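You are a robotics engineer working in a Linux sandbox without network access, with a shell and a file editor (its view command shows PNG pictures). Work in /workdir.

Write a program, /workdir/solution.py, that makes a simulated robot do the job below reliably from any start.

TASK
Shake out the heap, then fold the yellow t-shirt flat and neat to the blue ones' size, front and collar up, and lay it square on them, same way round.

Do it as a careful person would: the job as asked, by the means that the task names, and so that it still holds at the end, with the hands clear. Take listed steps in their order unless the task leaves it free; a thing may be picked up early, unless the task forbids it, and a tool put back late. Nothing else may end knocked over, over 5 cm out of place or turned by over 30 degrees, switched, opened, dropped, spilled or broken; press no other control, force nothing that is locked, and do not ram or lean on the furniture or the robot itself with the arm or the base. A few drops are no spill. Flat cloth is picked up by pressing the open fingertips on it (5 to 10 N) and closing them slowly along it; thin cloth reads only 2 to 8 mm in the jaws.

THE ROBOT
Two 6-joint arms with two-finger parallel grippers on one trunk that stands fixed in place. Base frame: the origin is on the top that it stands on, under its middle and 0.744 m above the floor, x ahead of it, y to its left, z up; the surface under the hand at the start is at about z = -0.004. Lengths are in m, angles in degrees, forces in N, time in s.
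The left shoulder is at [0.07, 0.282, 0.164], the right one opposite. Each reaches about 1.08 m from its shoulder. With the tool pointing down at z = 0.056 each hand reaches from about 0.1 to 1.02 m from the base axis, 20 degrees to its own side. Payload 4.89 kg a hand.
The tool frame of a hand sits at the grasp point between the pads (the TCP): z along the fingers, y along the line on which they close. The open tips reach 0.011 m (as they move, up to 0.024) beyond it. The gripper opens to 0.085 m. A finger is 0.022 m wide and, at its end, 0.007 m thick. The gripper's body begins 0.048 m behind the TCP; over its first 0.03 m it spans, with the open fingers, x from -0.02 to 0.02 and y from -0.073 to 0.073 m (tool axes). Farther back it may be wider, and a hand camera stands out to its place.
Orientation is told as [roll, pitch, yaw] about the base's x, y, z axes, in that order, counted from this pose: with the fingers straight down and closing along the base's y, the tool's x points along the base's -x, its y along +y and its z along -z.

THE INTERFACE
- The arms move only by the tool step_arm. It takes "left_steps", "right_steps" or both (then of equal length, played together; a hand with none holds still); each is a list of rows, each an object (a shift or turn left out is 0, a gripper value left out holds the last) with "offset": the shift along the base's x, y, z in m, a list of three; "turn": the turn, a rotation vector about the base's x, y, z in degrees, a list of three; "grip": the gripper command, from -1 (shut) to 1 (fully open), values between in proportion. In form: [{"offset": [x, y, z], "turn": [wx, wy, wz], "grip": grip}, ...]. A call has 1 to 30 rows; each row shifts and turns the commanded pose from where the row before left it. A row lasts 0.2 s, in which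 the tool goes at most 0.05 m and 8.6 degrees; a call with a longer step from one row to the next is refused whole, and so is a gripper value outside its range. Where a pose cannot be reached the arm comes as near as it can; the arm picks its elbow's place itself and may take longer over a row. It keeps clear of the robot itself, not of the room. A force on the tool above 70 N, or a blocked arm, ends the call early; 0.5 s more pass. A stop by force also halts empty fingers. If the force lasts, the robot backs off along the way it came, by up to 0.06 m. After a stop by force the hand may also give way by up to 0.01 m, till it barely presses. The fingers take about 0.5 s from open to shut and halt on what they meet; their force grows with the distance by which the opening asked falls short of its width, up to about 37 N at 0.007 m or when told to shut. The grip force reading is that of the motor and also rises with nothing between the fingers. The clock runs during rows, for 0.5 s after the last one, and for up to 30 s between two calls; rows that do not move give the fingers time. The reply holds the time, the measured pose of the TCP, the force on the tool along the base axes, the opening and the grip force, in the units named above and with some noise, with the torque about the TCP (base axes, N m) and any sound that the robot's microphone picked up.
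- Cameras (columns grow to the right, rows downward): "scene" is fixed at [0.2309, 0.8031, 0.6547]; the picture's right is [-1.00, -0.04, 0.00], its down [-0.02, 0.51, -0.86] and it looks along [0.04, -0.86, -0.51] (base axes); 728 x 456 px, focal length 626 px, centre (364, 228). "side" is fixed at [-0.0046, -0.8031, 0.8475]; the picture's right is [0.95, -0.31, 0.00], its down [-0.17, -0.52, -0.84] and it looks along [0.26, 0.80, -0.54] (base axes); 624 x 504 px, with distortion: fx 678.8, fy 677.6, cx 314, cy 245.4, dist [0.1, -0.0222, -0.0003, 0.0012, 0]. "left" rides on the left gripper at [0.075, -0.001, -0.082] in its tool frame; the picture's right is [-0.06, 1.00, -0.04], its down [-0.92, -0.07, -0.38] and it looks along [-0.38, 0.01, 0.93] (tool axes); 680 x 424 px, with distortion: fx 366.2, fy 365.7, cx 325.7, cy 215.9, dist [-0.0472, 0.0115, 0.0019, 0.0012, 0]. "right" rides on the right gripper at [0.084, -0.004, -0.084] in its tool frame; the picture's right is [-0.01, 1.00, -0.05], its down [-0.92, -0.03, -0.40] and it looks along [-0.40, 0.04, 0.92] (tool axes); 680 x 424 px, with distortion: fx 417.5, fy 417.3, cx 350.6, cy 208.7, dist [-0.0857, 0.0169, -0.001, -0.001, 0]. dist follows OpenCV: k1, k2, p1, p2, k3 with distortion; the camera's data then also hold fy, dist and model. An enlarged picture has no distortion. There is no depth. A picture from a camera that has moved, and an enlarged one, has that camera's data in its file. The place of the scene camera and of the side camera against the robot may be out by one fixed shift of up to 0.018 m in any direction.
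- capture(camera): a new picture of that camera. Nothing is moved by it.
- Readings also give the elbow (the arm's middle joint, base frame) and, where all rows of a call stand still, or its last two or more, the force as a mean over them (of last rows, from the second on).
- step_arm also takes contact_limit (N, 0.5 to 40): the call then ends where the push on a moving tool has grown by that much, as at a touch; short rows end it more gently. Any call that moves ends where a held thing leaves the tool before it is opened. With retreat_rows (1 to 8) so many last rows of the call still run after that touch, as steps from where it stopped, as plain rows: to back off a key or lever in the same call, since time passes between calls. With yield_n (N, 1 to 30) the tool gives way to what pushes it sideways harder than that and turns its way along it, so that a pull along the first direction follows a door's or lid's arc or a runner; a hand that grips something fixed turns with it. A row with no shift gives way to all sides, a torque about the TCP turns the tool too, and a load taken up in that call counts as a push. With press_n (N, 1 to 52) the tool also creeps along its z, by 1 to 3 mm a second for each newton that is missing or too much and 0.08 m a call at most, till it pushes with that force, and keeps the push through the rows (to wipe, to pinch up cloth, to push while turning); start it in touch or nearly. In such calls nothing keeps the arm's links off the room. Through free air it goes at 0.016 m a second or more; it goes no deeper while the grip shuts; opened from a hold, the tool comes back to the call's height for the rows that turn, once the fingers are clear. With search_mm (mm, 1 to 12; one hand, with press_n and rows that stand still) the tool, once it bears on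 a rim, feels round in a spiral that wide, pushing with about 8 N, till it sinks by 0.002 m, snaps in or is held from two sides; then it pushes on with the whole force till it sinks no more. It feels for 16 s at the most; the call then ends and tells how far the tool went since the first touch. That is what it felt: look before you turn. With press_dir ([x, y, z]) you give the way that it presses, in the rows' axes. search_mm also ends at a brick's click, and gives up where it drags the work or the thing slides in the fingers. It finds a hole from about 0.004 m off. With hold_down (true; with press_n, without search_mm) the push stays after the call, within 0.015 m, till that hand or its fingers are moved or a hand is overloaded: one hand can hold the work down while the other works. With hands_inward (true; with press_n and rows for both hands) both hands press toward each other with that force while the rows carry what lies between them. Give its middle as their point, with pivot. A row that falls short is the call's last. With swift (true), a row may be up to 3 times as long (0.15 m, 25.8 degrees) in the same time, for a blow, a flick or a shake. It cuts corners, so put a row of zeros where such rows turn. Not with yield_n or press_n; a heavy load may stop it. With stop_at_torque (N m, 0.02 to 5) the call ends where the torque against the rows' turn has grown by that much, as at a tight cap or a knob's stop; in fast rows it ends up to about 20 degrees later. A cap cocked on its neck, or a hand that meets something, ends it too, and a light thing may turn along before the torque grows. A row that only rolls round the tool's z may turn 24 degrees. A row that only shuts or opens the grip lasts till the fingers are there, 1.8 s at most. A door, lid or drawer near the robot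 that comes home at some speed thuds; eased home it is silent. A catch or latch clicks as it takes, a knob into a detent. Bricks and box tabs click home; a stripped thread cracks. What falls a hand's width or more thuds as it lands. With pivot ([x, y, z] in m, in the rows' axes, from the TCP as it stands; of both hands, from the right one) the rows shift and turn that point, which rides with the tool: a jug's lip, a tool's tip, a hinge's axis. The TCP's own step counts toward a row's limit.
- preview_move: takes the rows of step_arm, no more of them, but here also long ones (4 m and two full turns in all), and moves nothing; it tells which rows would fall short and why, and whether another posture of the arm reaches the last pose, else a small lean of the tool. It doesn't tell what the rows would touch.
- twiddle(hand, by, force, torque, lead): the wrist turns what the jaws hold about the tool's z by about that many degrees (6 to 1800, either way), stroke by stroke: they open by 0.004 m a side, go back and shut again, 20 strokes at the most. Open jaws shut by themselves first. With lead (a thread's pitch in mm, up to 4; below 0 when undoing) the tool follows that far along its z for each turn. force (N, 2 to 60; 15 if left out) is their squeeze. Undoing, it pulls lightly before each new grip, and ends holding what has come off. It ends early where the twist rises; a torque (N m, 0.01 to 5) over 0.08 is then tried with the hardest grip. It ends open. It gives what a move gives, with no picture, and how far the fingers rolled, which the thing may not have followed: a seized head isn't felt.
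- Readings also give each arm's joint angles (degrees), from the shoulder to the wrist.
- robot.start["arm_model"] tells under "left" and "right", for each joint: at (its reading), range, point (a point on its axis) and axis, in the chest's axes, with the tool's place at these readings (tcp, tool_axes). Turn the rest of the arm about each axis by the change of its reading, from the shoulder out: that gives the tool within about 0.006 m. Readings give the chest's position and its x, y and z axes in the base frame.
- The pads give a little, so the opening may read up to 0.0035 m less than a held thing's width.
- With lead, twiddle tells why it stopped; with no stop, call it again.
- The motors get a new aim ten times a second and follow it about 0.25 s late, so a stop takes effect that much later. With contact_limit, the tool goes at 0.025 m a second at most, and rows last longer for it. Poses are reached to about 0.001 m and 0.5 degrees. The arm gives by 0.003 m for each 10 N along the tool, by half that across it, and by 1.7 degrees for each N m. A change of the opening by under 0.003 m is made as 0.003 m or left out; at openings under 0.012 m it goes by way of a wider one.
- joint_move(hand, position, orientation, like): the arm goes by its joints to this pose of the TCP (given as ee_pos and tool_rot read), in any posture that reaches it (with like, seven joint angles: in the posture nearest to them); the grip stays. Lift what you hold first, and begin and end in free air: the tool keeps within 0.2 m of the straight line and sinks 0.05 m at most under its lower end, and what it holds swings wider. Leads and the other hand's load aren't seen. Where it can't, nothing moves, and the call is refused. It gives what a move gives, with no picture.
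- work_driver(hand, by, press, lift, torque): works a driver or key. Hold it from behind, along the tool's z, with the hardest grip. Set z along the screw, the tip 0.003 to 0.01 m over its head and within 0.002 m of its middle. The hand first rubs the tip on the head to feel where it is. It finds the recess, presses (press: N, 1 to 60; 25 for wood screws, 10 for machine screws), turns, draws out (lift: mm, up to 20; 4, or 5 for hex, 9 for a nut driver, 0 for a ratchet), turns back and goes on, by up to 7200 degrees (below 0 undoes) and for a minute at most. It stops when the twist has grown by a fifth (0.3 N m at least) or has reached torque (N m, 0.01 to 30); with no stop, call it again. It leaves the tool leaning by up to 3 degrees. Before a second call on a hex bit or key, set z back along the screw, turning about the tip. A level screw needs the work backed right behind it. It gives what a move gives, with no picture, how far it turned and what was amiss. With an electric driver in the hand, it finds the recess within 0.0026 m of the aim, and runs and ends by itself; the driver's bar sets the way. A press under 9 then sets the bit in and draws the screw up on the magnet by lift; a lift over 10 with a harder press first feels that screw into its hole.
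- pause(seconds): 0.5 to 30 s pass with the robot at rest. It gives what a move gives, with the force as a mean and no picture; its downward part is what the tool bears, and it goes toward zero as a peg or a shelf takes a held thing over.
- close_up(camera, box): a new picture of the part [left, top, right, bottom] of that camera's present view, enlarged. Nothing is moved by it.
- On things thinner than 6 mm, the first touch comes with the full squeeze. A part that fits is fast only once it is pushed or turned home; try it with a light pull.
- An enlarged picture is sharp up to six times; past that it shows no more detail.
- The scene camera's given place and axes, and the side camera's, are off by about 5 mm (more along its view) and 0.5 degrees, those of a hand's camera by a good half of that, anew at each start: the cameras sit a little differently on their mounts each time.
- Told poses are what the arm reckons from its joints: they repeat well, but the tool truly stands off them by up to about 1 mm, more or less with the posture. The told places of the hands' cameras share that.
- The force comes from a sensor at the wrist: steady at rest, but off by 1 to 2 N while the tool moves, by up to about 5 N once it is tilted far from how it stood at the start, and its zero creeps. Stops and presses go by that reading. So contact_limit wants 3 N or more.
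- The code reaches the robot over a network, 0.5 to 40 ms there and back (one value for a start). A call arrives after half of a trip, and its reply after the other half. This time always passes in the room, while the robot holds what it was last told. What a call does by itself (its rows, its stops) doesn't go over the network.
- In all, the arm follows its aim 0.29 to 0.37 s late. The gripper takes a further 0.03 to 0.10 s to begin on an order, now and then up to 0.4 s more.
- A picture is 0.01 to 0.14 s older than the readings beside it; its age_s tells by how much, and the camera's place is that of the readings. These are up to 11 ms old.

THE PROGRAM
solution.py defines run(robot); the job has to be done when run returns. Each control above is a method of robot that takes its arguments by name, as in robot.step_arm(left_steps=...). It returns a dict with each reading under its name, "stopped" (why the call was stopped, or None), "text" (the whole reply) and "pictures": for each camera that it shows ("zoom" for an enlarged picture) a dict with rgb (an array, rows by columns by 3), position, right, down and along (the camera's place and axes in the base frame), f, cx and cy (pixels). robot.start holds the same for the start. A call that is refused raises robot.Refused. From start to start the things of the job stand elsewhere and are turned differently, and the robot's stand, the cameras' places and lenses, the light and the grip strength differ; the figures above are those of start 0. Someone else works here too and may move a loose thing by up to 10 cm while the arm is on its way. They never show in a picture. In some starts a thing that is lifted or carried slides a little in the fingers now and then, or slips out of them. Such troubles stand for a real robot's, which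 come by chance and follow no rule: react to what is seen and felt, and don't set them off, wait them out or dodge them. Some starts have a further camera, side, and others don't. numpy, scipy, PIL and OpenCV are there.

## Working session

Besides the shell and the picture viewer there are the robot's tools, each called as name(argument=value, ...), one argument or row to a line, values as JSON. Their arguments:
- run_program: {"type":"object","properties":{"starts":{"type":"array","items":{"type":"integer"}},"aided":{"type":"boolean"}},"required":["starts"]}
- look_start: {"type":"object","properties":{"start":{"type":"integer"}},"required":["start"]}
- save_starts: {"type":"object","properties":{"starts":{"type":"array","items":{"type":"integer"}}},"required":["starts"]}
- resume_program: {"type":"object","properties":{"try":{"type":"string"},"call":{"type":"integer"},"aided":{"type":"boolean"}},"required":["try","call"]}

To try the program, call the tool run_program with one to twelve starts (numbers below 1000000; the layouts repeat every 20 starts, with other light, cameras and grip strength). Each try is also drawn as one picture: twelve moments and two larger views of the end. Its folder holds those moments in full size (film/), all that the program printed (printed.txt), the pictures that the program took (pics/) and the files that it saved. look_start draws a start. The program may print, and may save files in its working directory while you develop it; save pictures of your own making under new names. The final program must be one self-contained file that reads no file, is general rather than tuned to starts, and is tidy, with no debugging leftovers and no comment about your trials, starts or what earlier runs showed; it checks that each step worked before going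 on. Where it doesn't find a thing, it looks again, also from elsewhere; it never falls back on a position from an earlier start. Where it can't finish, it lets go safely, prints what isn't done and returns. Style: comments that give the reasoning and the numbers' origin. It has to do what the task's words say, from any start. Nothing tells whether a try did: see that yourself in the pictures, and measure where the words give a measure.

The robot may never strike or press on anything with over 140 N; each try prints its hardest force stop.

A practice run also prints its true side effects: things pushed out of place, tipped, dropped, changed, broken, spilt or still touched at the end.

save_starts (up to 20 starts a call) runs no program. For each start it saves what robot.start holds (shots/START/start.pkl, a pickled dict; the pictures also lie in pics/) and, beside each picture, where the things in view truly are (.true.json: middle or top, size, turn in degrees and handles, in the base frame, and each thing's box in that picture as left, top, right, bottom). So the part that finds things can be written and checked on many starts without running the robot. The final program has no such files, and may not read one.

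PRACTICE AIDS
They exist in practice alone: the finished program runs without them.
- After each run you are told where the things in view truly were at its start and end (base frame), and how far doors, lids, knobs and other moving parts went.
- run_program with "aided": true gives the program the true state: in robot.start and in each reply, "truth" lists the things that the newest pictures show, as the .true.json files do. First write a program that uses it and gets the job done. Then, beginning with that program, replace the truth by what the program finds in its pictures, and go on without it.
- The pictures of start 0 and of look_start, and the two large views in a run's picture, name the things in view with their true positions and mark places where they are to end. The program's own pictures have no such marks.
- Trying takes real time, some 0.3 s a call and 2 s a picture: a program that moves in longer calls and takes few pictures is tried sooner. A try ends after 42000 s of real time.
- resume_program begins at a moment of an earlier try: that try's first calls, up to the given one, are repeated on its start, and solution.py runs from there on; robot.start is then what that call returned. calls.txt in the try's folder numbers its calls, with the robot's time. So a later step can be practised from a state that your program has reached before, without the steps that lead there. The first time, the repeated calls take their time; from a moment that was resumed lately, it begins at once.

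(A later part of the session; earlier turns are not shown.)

```bash
cd /workdir && cat src/40_table.py src/42_pile.py src/44_shirt.py src/45_room.py src/46_shape.py src/47_checks.py
```

```text
# ---------------------------------------------------------------------------- the table

def find_table_edge(views, headings):
    """The straight line where the warm wood ends against the pale wall or floor, with its outward
    normal at one of these headings: (normal, distance from the origin, length seen)."""
    points, slopes = [], []
    for view in views:
        slope = -np.dstack(np.gradient(blur(view.colours()[..., 2], 2.0)))
        size = np.linalg.norm(slope, axis=-1)
        steep = (size > 0.015) & grow(view.seen, -4)  # grain and shadows stay under this
        steep &= np.linalg.norm(MAP_XY - view.eye[:2], axis=-1) < 1.5 * view.eye[2]
        points.append(MAP_XY[steep])
        slopes.append(slope[steep] / np.maximum(size[steep], 0.05)[:, None])
    points, slopes = np.concatenate(points), np.concatenate(slopes)
    best = (None, 0.0, 0.0)
    for normal in direction(np.asarray(headings, float)):
        facing = unit(slopes) @ normal > 0.95
        votes, steps = np.histogram(points[facing] @ normal, 650, (-0.1, 1.2), weights=slopes[facing] @ normal)
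        votes = ndimage.gaussian_filter1d(votes, 1.5) * CELL
        if votes.max() > best[2]:
            best = (normal, steps[votes.argmax()] + 0.001, votes.max())
    return best




# ---------------------------------------------------------------------------- the pile
# A folded shirt as seen from above: its middle, the direction toward its collar, and its size.
Parcel = collections.namedtuple("Parcel", "middle up length width")
PILE_HEIGHT = 0.04  # two folded shirts of 2 cm each


def fit_parcel(mask, up=None):
    """The rectangle round a folded shirt, turned as near to up as it can be, or else lengthwise."""
    rim = outline(mask)
    turns = direction(np.arange(0, 90, 0.5))
    spans = [np.percentile(rim @ axes.T, [4, 96], axis=0) for axes in (turns, perp(turns))]
    best = np.argmin(np.diff(spans[0], axis=0) * np.diff(spans[1], axis=0))
    sides = [turns[best], perp(turns[best]), -turns[best], -perp(turns[best])]
    middle = spans[0][:, best].mean() * sides[0] + spans[1][:, best].mean() * sides[1]
    sizes = [np.ptp(span[:, best]) for span in spans] * 2
    i = np.argmax(sizes if up is None else np.dot(sides, up))
    return Parcel(middle, sides[i], sizes[i], sizes[i - 1])


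def corners_of(parcel, extra=0.0):
    signs = np.array([[1, 1], [1, -1], [-1, -1], [-1, 1]])
    return placed(signs * [parcel.length / 2 + extra, parcel.width / 2 + extra], parcel.middle, parcel.up)


def find_blue(view, table):
    """The mask of the blue cloth on the table. Seen from the wood's colour, blue lies beyond grey."""
    hue = blur(view.colours()[..., 1:], 0.8) @ np.float32([1.0, 0.5])
    core = grow((hue < -0.13) & table, -3)
    if not core.any():
        return core
    rim_hue = 0.65 * np.median(hue[core]) + 0.35 * np.median(hue[table])
    return grow(grow((hue < rim_hue) & table & grow(core, 12), -1), 1)


def fit_pile(view, mask):
    """The pile as a Parcel. Its collar is at the end where the seams draw dark lines."""
    pile, light = fit_parcel(mask), view.colours()[..., 0]
    lines = np.maximum(local_mean(light, grow(mask, -4), 3) - blur(light, 0.8), 0) ** 2 * grow(mask, -10)

    def lines_at(up):
        return lines[np.linalg.norm(MAP_XY - pile.middle - pile.length / 2 * up, axis=-1) < 0.065].sum()

    return pile._replace(up=max(pile.up, -pile.up, key=lines_at))


# ---------------------------------------------------------------------------- finding the shirt

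def rough_patch(view, table, grain, warm):
    """The wood may have the shirt's own colour, but it is smooth along its grain, and cloth is mottled.
    Gives the roughest patch on the table, which reaches about 1.5 cm beyond the cloth."""
    bend = blur(np.sqrt(view.rgb[..., :2].mean(-1)), 1.7)  # the root evens out the camera's noise
    for _ in range(2):
        bend = np.dstack(np.gradient(bend)) @ np.float32(grain)
    bend, inner = np.abs(bend - blur(bend, 4)), grow(table, -4)
    bend /= np.percentile(blur(bend, 5)[inner & ~view.clipped], 20)  # now 1 stands for that noise
    rough = (local_mean(np.minimum(bend, 3.5), inner, 3.5) > 1.85) & table
    count, labels = cv2.connectedComponents(grow(grow(filled(grow(grow(rough, 2), -2)), -8), 8).astype(np.uint8))
    # Glare is rough too, but it is pale and lacks the hard edges of folds and hems.
    hard = np.bincount(labels[(labels > 0) & (bend > 8) & warm & inner], minlength=count)
    return (labels == hard.argmax()) & (hard.max() > 100)


def best_region(votes, relief):
    """The region that gathers the most votes for the length of its rim. A cell of rim costs 1, but
    next to nothing where the relief rises steeply inward. Solved by Chambolle and Pock's iteration."""
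    def slopes(image):
        return np.stack([np.roll(image, -1, axis) - image for axis in (0, 1)])

    rise = slopes(relief)
    rise *= 0.96 / np.sqrt(1 + (rise ** 2).sum(0))
    share = ahead = np.float32(votes > 0)
    flow = np.zeros_like(rise)
    for _ in range(500):
        flow += 0.25 * slopes(ahead)
        flow /= np.maximum(1, cv2.magnitude(*flow))
        push = flow - rise
        gain = votes + push[0] - np.roll(push[0], 1, 0) + push[1] - np.roll(push[1], 1, 1)
        share, before = np.clip(share + 0.5 * gain, 0, 1), share
        ahead = 2 * share - before
    return share > 0.5


def cloth_hue(colours, cloth, wood):
    """For each cell, how far its hue lies toward that of the nearby cloth from halfway to that of
    the nearby wood, and how far those two lie apart; both in units of their scatter."""
    cloth = cloth & (np.abs(colours - np.median(colours[cloth], 0))[..., 1:].max(-1) < 0.3)  # not the print
    means = [np.dstack([local_mean(colours[..., i], mask, cells) for i in range(3)])
             for mask, cells in ((cloth, 25), (wood, 10))]
    scatter = np.cov((colours - means[0])[cloth].T) + np.cov((colours - means[1])[wood].T)
    hues = np.vstack([-scatter[0, 1:] / scatter[0, 0], np.eye(2)])  # takes out what goes with the shade
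    hues = hues @ np.linalg.cholesky(np.linalg.inv(hues.T @ scatter @ hues + np.diag([0.005, 0.03]) ** 2))
    here, of_cloth, of_wood = (image @ np.float32(hues) for image in (colours, *means))
    apart = np.linalg.norm(of_cloth - of_wood, axis=-1) + 1e-6
    return np.vecdot(here - (of_cloth + of_wood) / 2, of_cloth - of_wood) / apart, apart


def find_shirt(view, table, grain):
    """The mask of the shirt within the part of the table that is in sight, or None. At its rim the
    hue may change, and the brightness always rises out of a thin shadow."""
    if (grow(table, -4) & ~view.clipped).sum() < 8000:
        return None
    colours = blur(view.colours(), 0.8)
    rough = rough_patch(view, table, grain, colours[..., 2] > 0.55)
    if not rough.any():
        return None
    box = ndimage.find_objects(np.uint8(grow(rough, 16)))[0]
    colours, rough, table, true_hue = colours[box], rough[box], table[box], ~view.clipped[box]
    core, outer = grow(rough, -12), rough
    for _ in range(2):
        core, ring = core & true_hue, grow(outer, 12) & ~outer & table & true_hue
        if core.sum() < 300 or ring.sum() < 300:
            return None
        hue, apart = cloth_hue(colours, core, ring)
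        votes = 0.02 * np.clip(hue * apart, -6, 6) * true_hue + 0.05 * grow(rough, -5) - 0.05 * ~rough
        relief = 50 * colours[..., 0] + 1.5 * np.clip(hue, -apart / 2, apart / 2)
        shirt = best_region(np.float32(np.where(table & grow(rough, 14), votes, -1)), np.float32(relief))
        shirt = largest_part(grow(grow(filled(shirt), -2), 2))
        core, outer = grow(shirt, -6), grow(shirt, 3)
    mask = np.zeros(view.seen.shape, bool)
    mask[box] = shirt
    return mask if area_of(mask) > 0.014 else None  # half of the smallest heap


# ---------------------------------------------------------------------------- the room
# The arms stand on square plates 0.2 m wide, and the camera mast on a round foot between them.
FEET = (np.abs(np.abs(MAP_XY - [0.06, 0]) - [0, 0.42]).max(-1) < 0.104) | (np.linalg.norm(MAP_XY, axis=-1) < 0.055)


class Room:
    """What is known of the surroundings, and how far the arms stay from them."""

    def __init__(self, wall_normal, wall_distance):
        self.wall_normal, self.wall_distance = wall_normal, wall_distance
        self.grain = perp(wall_normal)  # the wood's grain runs along the wall, to the left
        self.left_edge = BASE["left"][:2] @ self.grain + 0.1  # until it is seen: the arm stands on the table
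        self.table_z = 0.0
        self.space = None  # how far each cell lies inside the bare table

    def table(self, beyond_right_arm=0.0):
        """The mask of the table's top. At the back and on the right, it is sure to reach as far as
        the robot's feet stand on it."""
        feet = np.array([BASE["left"][:2], BASE["right"][:2]])
        ahead, left = MAP_XY @ self.wall_normal, MAP_XY @ self.grain
        top = (ahead < self.wall_distance - 0.012) & (ahead > min(*feet @ self.wall_normal, 0) - 0.05)
        return top & (left < self.left_edge - 0.012) & (left > feet[1] @ self.grain - beyond_right_arm)

    def arm_clearance(self, hand, poses):
        """The balls of one arm, and its least gap to the room, the mast, itself or its limits."""
        balls, slack = arm_balls(hand, poses)
        moving, radii = balls[:, MOVING], BALL_RADII[MOVING]
        # A framed board hangs on the wall from about 0.35 m up and stands out by 2 cm.
        wall = self.wall_distance - moving[..., :2] @ self.wall_normal - 0.02 * (moving[..., 2] > 0.3)
        wall = np.minimum(wall, self.left_edge + 0.1 - moving[..., :2] @ self.grain)  # the fridge stands there
        gaps = [slack, (wall - radii).min(1) - 0.005,
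                (moving[..., 2] - radii).min(1) - self.table_z,
                ball_gap(moving, radii, MAST, MAST_RADII) - 0.018,
                ball_gap(balls[:, FRONT], KEEP_OUT[FRONT], balls[:, ROOT], KEEP_OUT[ROOT])]
        return balls, np.min(gaps, axis=0)

    def clearance(self, paths):
        """The least gap at each moment of both hands' paths; a path of one pose holds still."""
        (left, left_gap), (right, right_gap) = (self.arm_clearance(h, paths[h]) for h in HANDS)
        return np.minimum(np.minimum(left_gap, right_gap), arms_gap(left, right))

    def is_free(self, stances, gap=0.0):
        return self.clearance(by_hand(blend(stances, (0.03, 10.0)))).min() >= gap



# ---------------------------------------------------------------------------- the shirt's shape
# One half of the flat shirt's outline, measured down from the back of the neck and out from the
# middle: neck, collar, shoulder, both corners of the cuff, armpit and hem. Its size is fitted.
HALF_OUTLINE = np.array([[0.003, 0.0], [-0.01, 0.05], [0.003, 0.062], [0.028, 0.138], [0.105, 0.25],
                         [0.183, 0.19], [0.163, 0.155], [0.422, 0.155]])
SHOULDER, CUFF, HEM = HALF_OUTLINE[[3, 4, 7]]
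OUTLINE = np.vstack([HALF_OUTLINE * [1, -1], HALF_OUTLINE[:0:-1]])
# down leads from the neck to the hem. gaps tells for each point of RIM how far the cloth's rim
# lies outside it, and matched whether both rims run together there.
Shirt = collections.namedtuple("Shirt", "neck down size gaps matched")


def rim_points(polygon):
    """A point for each centimetre of a polygon's rim, and the outward normals there."""
    closed = np.vstack([polygon, polygon[:1]])
    way = np.r_[0, np.cumsum(np.linalg.norm(np.diff(closed, axis=0), axis=1))]
    points = np.stack([np.interp(np.arange(0.005, way[-1], 0.01), way, values) for values in closed.T], 1)
    turning = np.sign(cv2.contourArea(np.float32(polygon), oriented=True))
    return points, -turning * perp(unit(np.roll(points, -1, 0) - np.roll(points, 1, 0)))


RIM, RIM_NORMALS = rim_points(OUTLINE)


def on_shirt(shirt, points):
    return placed(np.multiply(points, shirt.size), shirt.neck, shirt.down)


def fit_shirt(mask):
    """The flat outline, placed so that it follows as much of the mask's rim as it can. What is
    folded over doesn't match, and is left out. Rim points that face the same way vote for a place."""
    points, normals = rim_points(outline(mask))
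    depth, centre = blur(depth_inside(mask), 1.0), RIM.mean(0)
    guesses = []
    for turn in range(0, 360, 5):
        i, j = np.nonzero(normals @ placed(RIM_NORMALS, 0, direction(turn)).T > 0.95)
        shifts = points[i] - points.mean(0) - placed(RIM - centre, 0, direction(turn))[j]
        votes = blur(np.histogram2d(*shifts.T, 41, [(-0.205, 0.205)] * 2)[0], 1.0)
        peak = np.array(np.unravel_index(votes.argmax(), votes.shape)) * 0.01 - 0.2
        guesses.append([votes.max(), *(points.mean(0) + peak), turn, 1.0])
    guesses = np.array(guesses)
    guesses = guesses[guesses[:, 0] == ndimage.maximum_filter1d(guesses[:, 0], 5, mode="wrap")]

    def rim_for(x):
        return placed((RIM - centre) * x[3], x[:2], direction(x[2]))

    def refined(guess):
        def misses(x):
            return np.append(np.arctan(sample(depth, rim_for(x)) / 0.008), (x[3] - 1) / 0.025)

        x = optimize.least_squares(misses, guess, x_scale=[0.01, 0.01, 3, 0.03], diff_step=1e-4, max_nfev=25).x
        rim, down = rim_for(x), direction(x[2])
        near = np.linalg.norm(rim[:, None] - points, axis=-1) < 0.015
        matched = (near & (placed(RIM_NORMALS, 0, down) @ normals.T > 0.8)).any(1)
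        beyond = (mask & ~polygon_mask(rim)).sum() * CELL ** 2
        shirt = Shirt(placed(-centre * x[3], x[:2], down), down, x[3], sample(depth, rim), matched)
        return 0.01 * matched.sum() - 15 * beyond, shirt

    return max((refined(guess[1:]) for guess in guesses[np.argsort(-guesses[:, 0])[:6]]), key=lambda fit: fit[0])[1]


def worst_gap(shirt, point, radius):
    """How far the rim strays from the outline round this point, on either side of the shirt."""
    return np.abs(shirt.gaps[np.linalg.norm(np.c_[RIM[:, 0], np.abs(RIM[:, 1])] - point, axis=1) < radius]).max()


def print_of(view, mask):
    """The places of the picture on the shirt's front, where it is white or blue."""
    warmth = blur(view.colours()[..., 2], 1.0)
    return MAP_XY[grow((warmth < 0.3 * np.median(warmth[mask])) & grow(mask, -3), -1)]


def front_is_up(view, mask, shirt):
    return (np.linalg.norm(print_of(view, mask) - on_shirt(shirt, [0.11, 0]), axis=1) < 0.06).sum() > 30


def rim_near(mask, point, out, reach=0.04):
    """Where a line through the point leaves the cloth, within the reach on either side of it."""
    line = point + np.arange(-reach, reach, 0.001)[:, None] * out
    inside = sample(mask.astype(np.float32), line) > 0.5
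    if not inside.any():
        raise Failed("the shirt's rim isn't where its shape has it")
    return line[inside][-1]


def tips_of(mask):
    """The corners that stand out from the mask, as (place, outward direction, angle in degrees)."""
    rim, cells = rim_points(outline(mask))[0], MAP_XY[mask]
    near = np.linalg.norm(rim[:, None] - cells, axis=-1) < 0.04
    angles = 360 * near.sum(1) * CELL ** 2 / (math.pi * 0.04 ** 2)
    chosen = np.flatnonzero((angles == ndimage.minimum_filter1d(angles, 7, mode="wrap")) & (angles < 170))
    outs = [unit(rim[i] - cells[near[i]].mean(0)) for i in chosen]
    return [(rim_near(mask, rim[i], out, 0.015), out, angles[i]) for i, out in zip(chosen, outs)]


# ---------------------------------------------------------------------------- judging the work

def crease_area(view, mask, darkness):
    """The area of the narrow shadows that pleats cast, where they are darker by this share."""
    shadows = cv2.morphologyEx(blur(view.colours()[..., 0], 2.0), cv2.MORPH_BLACKHAT, disc(10))
    hues = blur(view.colours()[..., 1:], 1.0)
    printed = grow(np.abs(hues - np.median(hues[mask], 0)) @ [1.0, 0.4] > 0.4, -2)
    return area_of((shadows > darkness) & grow(mask & ~printed, -8))


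def sleeve_is_out(mask, shirt, side):
    return np.linalg.norm(outline(mask) - on_shirt(shirt, CUFF * [1, side]), axis=1).min() < 0.015


def lies_flat(view, mask, shirt, lays):
    """Whether the shirt lies smooth on its front, with its sleeves out. A cuff that is turned under
    ends up inside the folds, so less is asked of the sleeves with each lay that hasn't freed it."""
    body = np.abs(RIM[:, 1]) < HEM[1] + 0.001
    across = (outline(mask) - shirt.neck) @ perp(shirt.down)
    seamless = polygon_mask(on_shirt(shirt, [[0.03, -0.11], [0.03, 0.11], [0.39, 0.11], [0.39, -0.11]]))
    return (not front_is_up(view, mask, shirt)
            and shirt.matched[body].mean() >= 0.8 and np.abs(shirt.gaps[body]).max() <= 0.022
            and min(across.max(), -across.min()) >= 0.2 - 0.012 * lays
            and crease_area(view, mask & seamless, 0.2) < 0.0006 + 0.0004 * lays)  # a pleat makes 20 square cm


def folded_square(view, mask, expected, tolerance, smooth=True):
    """The Parcel of a shirt that is folded to the expected size, and evenly about the expected middle
    line. Raises Failed if it isn't."""
    parcel = fit_parcel(mask, expected.up)
    if max(abs(parcel.length - expected.length), abs(parcel.width - expected.width)) > tolerance:
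        raise Failed(f"the folded shirt measures {parcel.length:.3f} by {parcel.width:.3f} m, "
                     f"not {expected.length:.3f} by {expected.width:.3f} m")
    if abs((parcel.middle - expected.middle) @ perp(expected.up)) > tolerance:
        raise Failed("the folded shirt lies too far to one side")
    if (mask & ~polygon_mask(corners_of(parcel, 0.013))).any():  # the task allows 1.5 cm
        raise Failed("something sticks out of the folded shirt")
    if area_of(mask) < 0.9 * parcel.length * parcel.width:  # the sloping shoulders leave 5 % empty
        raise Failed("the folded shirt isn't square")
    if smooth and crease_area(view, mask, 0.25) > tolerance / 12:  # a crumpled hem makes 40 square cm
        raise Failed("the folded shirt isn't smooth")
    return parcel


def find_collar(view, mask, parcel):
    """The middle of a folded shirt's neck. Its band draws two dark arcs, 1.5 cm apart and up to 12 cm wide."""
    lines = cv2.morphologyEx(blur(view.colours()[..., 0], 0.7), cv2.MORPH_BLACKHAT, disc(3))
    lines = blur(np.minimum(lines, 0.15) * grow(mask, -3), 1.0)
    u = np.linspace(-1, 1, 25)
    arcs = np.vstack([np.c_[depth * (u * u - 1), half * u] for depth, half in ((0.036, 0.047), (0.052, 0.06))])
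    necks = np.array(list(itertools.product(parcel.length / 2 + np.arange(-10, 11) * CELL, np.arange(-30, 31) * CELL)))
    darkness = sample(lines, placed(necks[:, None] + arcs, parcel.middle, parcel.up)).mean(1)
    return placed(necks[darkness.argmax()], parcel.middle, parcel.up)


def check_on_pile(view, mask, pile, tolerance):
    """Raises Failed unless the shirt lies as the task asks."""
    top = folded_square(view, mask, pile, tolerance)
    if np.abs((corners_of(top) - corners_of(pile)) @ np.transpose([pile.up, perp(pile.up)])).max() > tolerance:
        raise Failed("the shirt's edges are off those of the pile")
    if len(print_of(view, mask)) < 30:
        raise Failed("the shirt's front isn't on top")
    neck = find_collar(view, mask, top)
    if max(abs((neck - parcel.middle) @ perp(parcel.up)) for parcel in (top, pile)) > tolerance:
        raise Failed("the collar isn't in the middle")
```

```bash
cd /workdir && cat src/50_motion.py src/55_plan.py src/57_look.py
```

```text
# ---------------------------------------------------------------------------- moving
# Both hands' poses go together as a "stance", an array of 2 by 6, left first.
PLAIN_ROW = (0.048, 8.3)  # m and degrees a row, just inside step_arm's limits
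TRAVEL_ROW = (0.1, 20.0)  # in swift calls
CARRY_ROW = (0.085, 16.0)
LAY_ROW = (0.06, 12.0)
FOLD_ROW = (0.042, 12.0)


def grip_for(opening):
    return float(np.clip(2 * opening / FULL_OPEN - 1, -1, 1))


def blend(stances, row=PLAIN_ROW):
    """The stances after each row on the straight ways from one given stance to the next."""
    out = []
    for a, b in zip(stances[:-1], stances[1:]):
        change = np.asarray(b) - a
        rows = max(np.linalg.norm(change[..., :3], axis=-1).max() / row[0],
                   np.linalg.norm(change[..., 3:], axis=-1).max() * 1.15 / row[1])
        count = max(1, math.ceil(rows - 1e-6))
        out += [a + change * k / count for k in range(1, count + 1)]
    return np.array(out)


def by_hand(stances):
    return {hand: np.asarray(stances)[..., i, :] for i, hand in enumerate(HANDS)}


class Arms:
    """Drives both arms and keeps track of the stance that they were told to take."""

    def __init__(self, robot):
        self.robot, self.reading = robot, robot.start
        self.stance = self.measured()

    def measured(self):
        stance = []
        for hand in HANDS:
            turned = Rotation.from_euler("xyz", self.reading[hand + "_tool_rot"], degrees=True)
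            wrist = turned.apply(UP)
            lean = unit(wrist[:2]) * math.degrees(math.acos(min(1.0, wrist[2])))
            upright = Rotation.from_rotvec([lean[1], -lean[0], 0], degrees=True) * turned
            joints = self.reading[hand + "_joint angles"]
            yaw = SIDE[hand] * (joints[-1] - joints[0])  # roughly; this tells which full turn is meant
            yaw += wrap(upright.as_rotvec(degrees=True)[2] - yaw)
            stance.append([*self.reading[hand + "_ee_pos"], yaw, *lean])
        return np.array(stance)

    def upward_forces(self):
        return np.array([self.reading[hand + "_ft_force"][2] for hand in HANDS], float)

    def opening(self, hand):
        return self.reading[hand + "_opening"]

    def rows(self, stances):
        rows = {}
        for hand, path in by_hand([self.stance, *stances]).items():
            axes = tool_axes(path)
            turns = Rotation.from_matrix(axes[1:] @ axes[:-1].transpose(0, 2, 1)).as_rotvec(degrees=True)
            rows[hand + "_steps"] = [{"offset": offset.tolist(), "turn": turn.tolist()}
                                     for offset, turn in zip(np.diff(path[:, :3], axis=0), turns)]
        return rows

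    def play(self, stances, openings=None, hands=HANDS, retries=2, **options):
        """One row for each stance. Raises Failed if the arms are stopped or keep falling short."""
        for first in range(0, len(stances), 30):
            part = np.array(stances[first:first + 30])
            rows = self.rows(part)
            for hand, opening in (openings or {}).items():
                for row, width in zip(rows[hand + "_steps"], np.atleast_1d(opening)[first:]):
                    row["grip"] = grip_for(width)
            try:
                self.reading = self.robot.step_arm(**{h + "_steps": rows[h + "_steps"] for h in hands}, **options)
            except self.robot.Refused as refusal:
                raise Failed(f"a move was refused: {refusal}") from refusal
            stopped, short = self.reading["stopped"], "out of reach" in self.reading["text"]
            self.stance = self.measured() if stopped or short else part[-1]
            if short and retries and not stopped:
                # In a long row one hand may run up on the place that the other is just leaving.
                reached = first + np.abs((part - self.stance) * [1, 1, 1, 0.005, 0.005, 0.005]).sum((1, 2)).argmin()
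                rest = blend([self.stance, *stances[min(reached + 1, len(stances) - 1):]], (0.02, 5.0))
                self.play(rest, {h: np.ravel(o)[-1] for h, o in (openings or {}).items()}, hands, retries - 1, **options)
            elif short or (stopped and "contact_limit" not in options):
                raise Failed(stopped or "a pose was out of reach")
            if stopped or short:
                return


def find_route(room, start, goal, floor):
    """Stances that lead from start to goal clear of everything. A hand that changes its place
    crosses over with its TCP at the height floor or above, if it has room to rise."""
    travels = np.abs(goal - start)[:, [0, 1, 3]].max(1) > 0.005
    needed = min(0.004, room.clearance(by_hand([start, goal])).min() - 0.002)

    def free(a, b):
        return room.is_free([a, b], needed)

    def raised(stance):
        high = np.array(stance)
        high[travels, 2] = np.maximum(high[travels, 2], floor)
        return high

    # Two trees of ways grow at random from both ends until a straight move joins them.
    trees = [[[raised(end) if free(end, raised(end)) else end]] for end in (start, goal)]
    random = np.random.default_rng(0)
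    way = [trees[0][0][0], trees[1][0][0]]
    way = way if free(*way) else None
    for attempt in range(1500):
        if way:
            break
        tree, other_tree = trees[attempt % 2], trees[1 - attempt % 2]
        branch = tree[random.integers(len(tree)) * (random.random() < 0.7)]
        shift = (other_tree[0][0] - branch[-1]) * random.choice([0, 0, 0.3, 0.6, 1], (2, 1))
        shift += random.normal(size=(2, 6)) * [0.1, 0.1, 0.1, 20, 6, 6] * min(1, attempt / 60) * random.random((2, 1))
        stance = branch[-1] + shift
        stance[:, 2] = np.maximum(stance[:, 2], floor)
        if free(branch[-1], stance):
            tree.append(branch + [stance])
            nearest = sorted(other_tree, key=lambda other: len(blend([stance, other[-1]])))[:2]
            way = next((tree[-1] + other[::-1] for other in [other_tree[0], *nearest] if free(stance, other[-1])), None)
            way = way and way[::-1 if attempt % 2 else 1]
    if not way:
        raise Failed("the arms have no free way to their next place")
    route, i = [start, way[0]], 0
    while i < len(way) - 1:
        i = next(j for j in range(len(way) - 1, i, -1) if j == i + 1 or free(way[i], way[j]))
        route.append(way[i])
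    return [start] + [b for a, b in zip(route, route[1:] + [goal]) if np.abs(b - a).max() > 1e-6]


# ---------------------------------------------------------------------------- planning a move with cloth
# A "track" lists the poses of one pair of fingertips during a move: open on the cloth, shut, along
# the way, where they let go, and where they have stroked the cloth flat. The planner picks the hand
# for each track, which way round it grips, and the lean at each step that is nearest to the track's
# and keeps the arms clear. It adds a pose drawn back from the cloth at both ends.
LEANS = np.array([lean for lean in itertools.product((0, -10, 10, -19, 19, -31, 31, -45, 45, -60, 60), repeat=2)
                  if math.hypot(*lean) <= 60], float)  # sideways, and toward the outer finger
# With this much more yaw, leaning toward a finger turns the hand just about the rim that it holds.
LEAN_YAWS = -2 * np.degrees(np.arctan(np.tan(np.radians(LEANS) / 2).prod(1)))
LEAN_CHANGES = ((LEANS[:, None] - LEANS) ** 2).sum(-1) / 40 ** 2
# Hands that are close together keep their sideways lean, or they would fan out the layers they hold.
ROLL_CHANGES = np.abs(LEANS[:, None, 0] - LEANS[:, 0]) / 3
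# Both fingertips have to be near the table to pinch, so the hand may hardly lean along its jaws:
# least of all inward, which lifts the outer finger over the lowest layers of cloth.
PINCH_COSTS = np.where((LEANS[:, 1] >= -10) & (LEANS[:, 1] < 20) & (np.abs(LEANS[:, 0]) < 35),
                       np.maximum(LEANS[:, 1] / 10, -LEANS[:, 1] / 4) ** 2 + (LEANS[:, 0] / 22) ** 4, np.inf)
MARGIN = 0.006  # kept at a track's poses, so that the ways between them are clear too
SHUT_REACH = tip_reach(0.0)
RELEASE = 0.022  # the opening that frees the cloth without disturbing it
Plan = collections.namedtuple("Plan", "cost hands stances")
# For each lean: a step's own cost, the least cost from there to the track's end, poses and balls.
Step = collections.namedtuple("Step", "costs to_go poses balls")


def from_tips(tips, openings=0.0):
    """TCP poses that bring the fingertips, with their lowest corner, to these poses."""
    poses = np.array(tips, float)
    axes = tool_axes(poses)
    poses[..., :3] -= SHUT_REACH * axes[..., 2]
    poses[..., 2] += 0.011 * np.abs(axes[..., 2, 0]) + (0.007 + openings / 2) * np.abs(axes[..., 2, 1])
    return poses


def steps_of(room, hand, track, turn, pinches, opening, changes):
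    """The Steps of a track with the grip turned so far, or None if one of them can't be taken."""
    openings = np.full(len(track) + 1 + pinches, opening)
    openings[:2] += 2 * np.linalg.norm(track[1, :2] - track[0, :2]) * pinches
    openings[-2:] = RELEASE
    track = np.vstack([track[:int(pinches)], track, track[-1:]])
    tips = np.tile(track, (len(LEANS), 1, 1))
    tips[..., 3] += turn + LEAN_YAWS[:, None]
    sideways = direction(track[:, 3])
    tips[..., 4:] = LEANS[:, None, :1] * sideways + LEANS[:, None, 1:] * perp(sideways)
    misses = ((tips[..., 4:] - track[:, 4:]) ** 2).sum(-1) / 30 ** 2
    poses = from_tips(tips, openings)
    for end in (0, -1) if pinches else (-1,):
        poses[:, end, :3] += 0.02 * UP - 0.03 * tool_axes(poses[:, end])[..., 2]
    balls, gaps = room.arm_clearance(hand, poses.reshape(-1, 6))
    balls, costs = balls.reshape(*misses.shape, -1, 3), np.where(gaps.reshape(misses.shape) >= MARGIN, misses, np.inf)
    costs[:, 0] += PINCH_COSTS if pinches else 0
    steps = []
    # The lean stays the same from coming down to shutting, and from letting go to drawing back.
    for part in np.split(np.arange(len(track)), range(3 if pinches else 1, len(track) - 2))[::-1]:
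        own, later = costs[:, part].sum(1), (changes + steps[0].to_go).min(1) if steps else 0.0
        steps.insert(0, Step(own, own + later, poses[:, part], balls[:, part]))
    return steps if np.isfinite(steps[0].to_go.min()) else None


def pair_up(room, left_steps, right_steps, changes, limit):
    """Cheap leans that keep the arms apart, found step by step: (cost, stances), or None."""
    total, stances, before = 0.0, [], None
    for left, right in zip(left_steps, right_steps):
        so_far = total + (changes[before[0]][:, None] + changes[before[1]] if before else 0 * changes)
        costs = so_far + left.to_go[:, None] + right.to_go
        order = np.argsort(costs, axis=None)[:(costs < limit).sum()]

        def apart():
            for batch in np.split(order, [1, 40, 250, 800]):
                i, j = np.unravel_index(batch, costs.shape)
                clear = arms_gap(left.balls[i], right.balls[j]).min(1) >= MARGIN
                yield from list(zip(i[clear], j[clear]))[:16:2]

        for before in apart():
            part = np.stack([left.poses[before[0]], right.poses[before[1]]], 1)
            if not stances or room.is_free([stances[-1], part[0]]):
                break
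        else:
            return None
        total = so_far[before] + left.costs[before[0]] + right.costs[before[1]]
        stances += list(part)
    return total, np.array(stances)


def resting_poses(room, hand, now):
    """Where an idle hand may wait, the nearest first."""
    poses = np.array([pose(BASE[hand][:2] + radius * direction(a), z, a) for radius in (0.3, 0.4, 0.5)
                      for a in range(-90, 91, 20) for z in (0.25, 0.4, 0.55)])
    poses = np.vstack([poses, now]) if now[2] > 0.15 else poses
    poses = poses[room.arm_clearance(hand, poses)[1] >= MARGIN]
    return poses[np.argsort(np.linalg.norm(poses[:, :3] - now[:3], axis=1))]


def with_idle_hand(room, hand, poses, stance, gap=0.08):
    """Stances for one hand's poses, with the other hand waiting well out of the way; or None."""
    idle = OTHER[hand]
    way = blend([poses[0], *poses], (0.05, 15.0))
    balls = arm_balls(hand, way)[0]
    for rest in resting_poses(room, idle, by_hand(stance)[idle]):
        rest_balls = arm_balls(idle, rest)[0]
        over_cloth = np.linalg.norm(rest_balls[0, FRONT, None, :2] - way[:, :2], axis=-1).min() < 0.2
        if not over_cloth and arms_gap(balls, rest_balls).min() >= MARGIN and \
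                ball_gap(balls, BALL_RADII, rest_balls[:, FRONT], BALL_RADII[FRONT] + gap).min() >= 0:
            return np.array([[p if h == hand else rest for h in HANDS] for p in poses])
    return None


def plan_tracks(room, tracks, stance, holders=None, limit=np.inf, opening=0.0):
    """The cheapest Plan under the limit, or None. The tracks begin with a pinch, unless the holders
    grip the cloth already, or the fingers keep an opening."""
    best, tracks, pinches = None, np.array(tracks), not (holders or opening)
    fingers = np.vstack([2 * tracks[:, 0] - tracks[:, 1], tracks[:, 1]])
    if pinches and ((sample(room.space, fingers[:, :2]) < 0.012) & (fingers[:, 2] < room.table_z + 0.02)).any():
        return None  # a finger would come down on the pile or on the robot's feet
    changes = LEAN_CHANGES + ROLL_CHANGES * (0 < np.linalg.norm(tracks[0, 1, :2] - tracks[-1, 1, :2]) < 0.2)
    for hands in [holders] if holders else itertools.permutations(HANDS, len(tracks)):
        ways = {}
        for hand, track in zip(hands, tracks):
            if holders:
                turns = [180.0 * round((by_hand(stance)[hand][3] - track[0, 3]) / 180)]
            else:
                middle = 180.0 * math.floor((heading(track[0, :2] - BASE[hand][:2]) - track[:, 3].mean()) / 180)
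                turns = [middle, middle + 180] if all(ways.values()) else []
            ways[hand] = list(filter(None, (steps_of(room, hand, track, turn, pinches, opening, changes) for turn in turns)))
        for chosen in itertools.product(*(ways[hand] for hand in HANDS if hand in ways)):
            cost = sum(steps[0].to_go.min() for steps in chosen)
            if cost >= limit:
                continue
            if len(chosen) == 2:
                cost, stances = pair_up(room, *chosen, changes, limit) or (np.inf, None)
            else:
                poses = np.vstack([step.poses[step.to_go.argmin()] for step in chosen[0]])
                stances = with_idle_hand(room, hands[0], poses, stance)
            if stances is not None and (len(chosen) == 2 or room.is_free(stances)):
                best, limit = Plan(cost, tuple(hands), stances), cost
    return best


def plan_near(room, tracks, stance):
    """A Plan for the tracks, or else for tracks up to 8 mm beside them. They take the cloth just
    as far, by another spot."""
    random = np.random.default_rng(0)
    for distance in np.linspace(0, 0.008, 25):
        shifted = [track + pose(distance * direction(random.uniform(0, 360)), 0) for track in tracks]
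        plan = plan_tracks(room, shifted, stance)
        if plan:
            return plan
    raise Failed("the hands can't reach the shirt where it lies")


# ---------------------------------------------------------------------------- where to look from

class HandCamera:
    """Foresees a hand camera's view from one of its pictures and the hand's pose at that time."""

    def __init__(self, picture, then):
        self.picture = picture
        self.place = (picture["position"] - then[:3]) @ tool_axes(then)
        self.axes = {name: picture[name] @ tool_axes(then) for name in ("right", "down", "along")}

    def at(self, tool):
        axes = tool_axes(tool)
        return dict(self.picture, position=tool[:3] + axes @ self.place,
                    **{name: axes @ axis for name, axis in self.axes.items()})

    def aimed(self, eyes, target, yaws):
        """The hand's poses that put the camera at these places. The fingers cover the picture's
        lower corners, so the target goes a little above its middle."""
        middle = unit(self.axes["along"] - 0.1 * self.axes["down"])
        poses = np.zeros((len(eyes), 6))
        poses[:, 3] = yaws
        for _ in range(6):
            poses[:, 4:] -= perp(np.degrees(np.cross(tool_axes(poses) @ middle, unit(target - eyes))))
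        poses[:, :3] = eyes - tool_axes(poses) @ self.place
        return poses


def plan_look(room, cameras, stance, area):
    """The hand and the stance that show the most of a polygon on the table, from nearly above."""
    rim = rim_points(area)[0]
    points = np.c_[rim, np.zeros(len(rim))]
    target = (points.min(0) + points.max(0)) / 2
    shifts = np.arange(-0.2, 0.21, 0.1)
    choices = np.array(list(itertools.product(shifts, shifts, (0.48, 0.56, 0.64, 0.72, 0.8), range(-150, 151, 30))))
    eyes, options = target + choices[:, :3], []
    # A second look from where a camera stands already would only repeat the mistakes of the first.
    present = [cameras[hand].at(now)["position"] for hand, now in by_hand(stance).items()]
    repeats = np.linalg.norm((eyes[:, None] - present) * [1, 1, 0.45], axis=-1).min(1) < 0.12
    for hand, camera in cameras.items():
        poses = camera.aimed(eyes, target, choices[:, 3])
        change = poses - by_hand(stance)[hand]
        costs = (np.linalg.norm(choices[:, :2], axis=1) + 0.6 * choices[:, 2] + repeats
                 + 0.15 * np.linalg.norm(change[:, :2], axis=1) + np.abs(change[:, 3]) / 900)
        options += [(costs[i], hand, poses[i]) for i in np.flatnonzero(room.arm_clearance(hand, poses)[1] > 0.015)]
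    best = (np.inf, None, None)
    for cost, hand, tool in sorted(options, key=lambda option: option[0])[:500]:
        if cost >= best[0]:
            break
        picture = cameras[hand].at(tool)
        pixels = project(picture, points).astype(np.float32)[None]

        def total(hidden):
            return cost + 20 * (1 - cv2.remap(np.uint8(~hidden), pixels, None, cv2.INTER_NEAREST).mean())

        if total(hidden_by_fingers(picture, tool)) < best[0]:
            stances = with_idle_hand(room, hand, [tool], stance, 0.15)
            if stances is not None:
                option = (total(hidden_by_robot(picture, hand, by_hand(stances[0]))), hand, stances[0])
                best = min(best, option, key=lambda one: one[0])
    return best[1:]


def plan_half_turn(room, camera, hand, stance, xy):
    """Two stances that turn a camera half round on a spot nearly above xy; or None."""
    shifts = np.arange(-0.15, 0.16, 0.05)
    choices = np.array(list(itertools.product(shifts, shifts, [0.0], range(-240, 61, 30))))
    targets = np.append(xy, 0) + choices[:, :3]
    pairs = np.stack([camera.aimed(targets + 0.54 * UP, targets, choices[:, 3] + turn) for turn in (0, 180)], 1)
    free = (room.arm_clearance(hand, pairs.reshape(-1, 6))[1] > 0.015).reshape(-1, 2).all(1)
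    order = np.argsort(np.linalg.norm(choices[:, :2], axis=1) + np.abs(choices[:, 3] + 90) / 900)
    options = (with_idle_hand(room, hand, pair, stance) for pair in pairs[order[free[order]]])
    return next((stances for stances in options if stances is not None), None)
```

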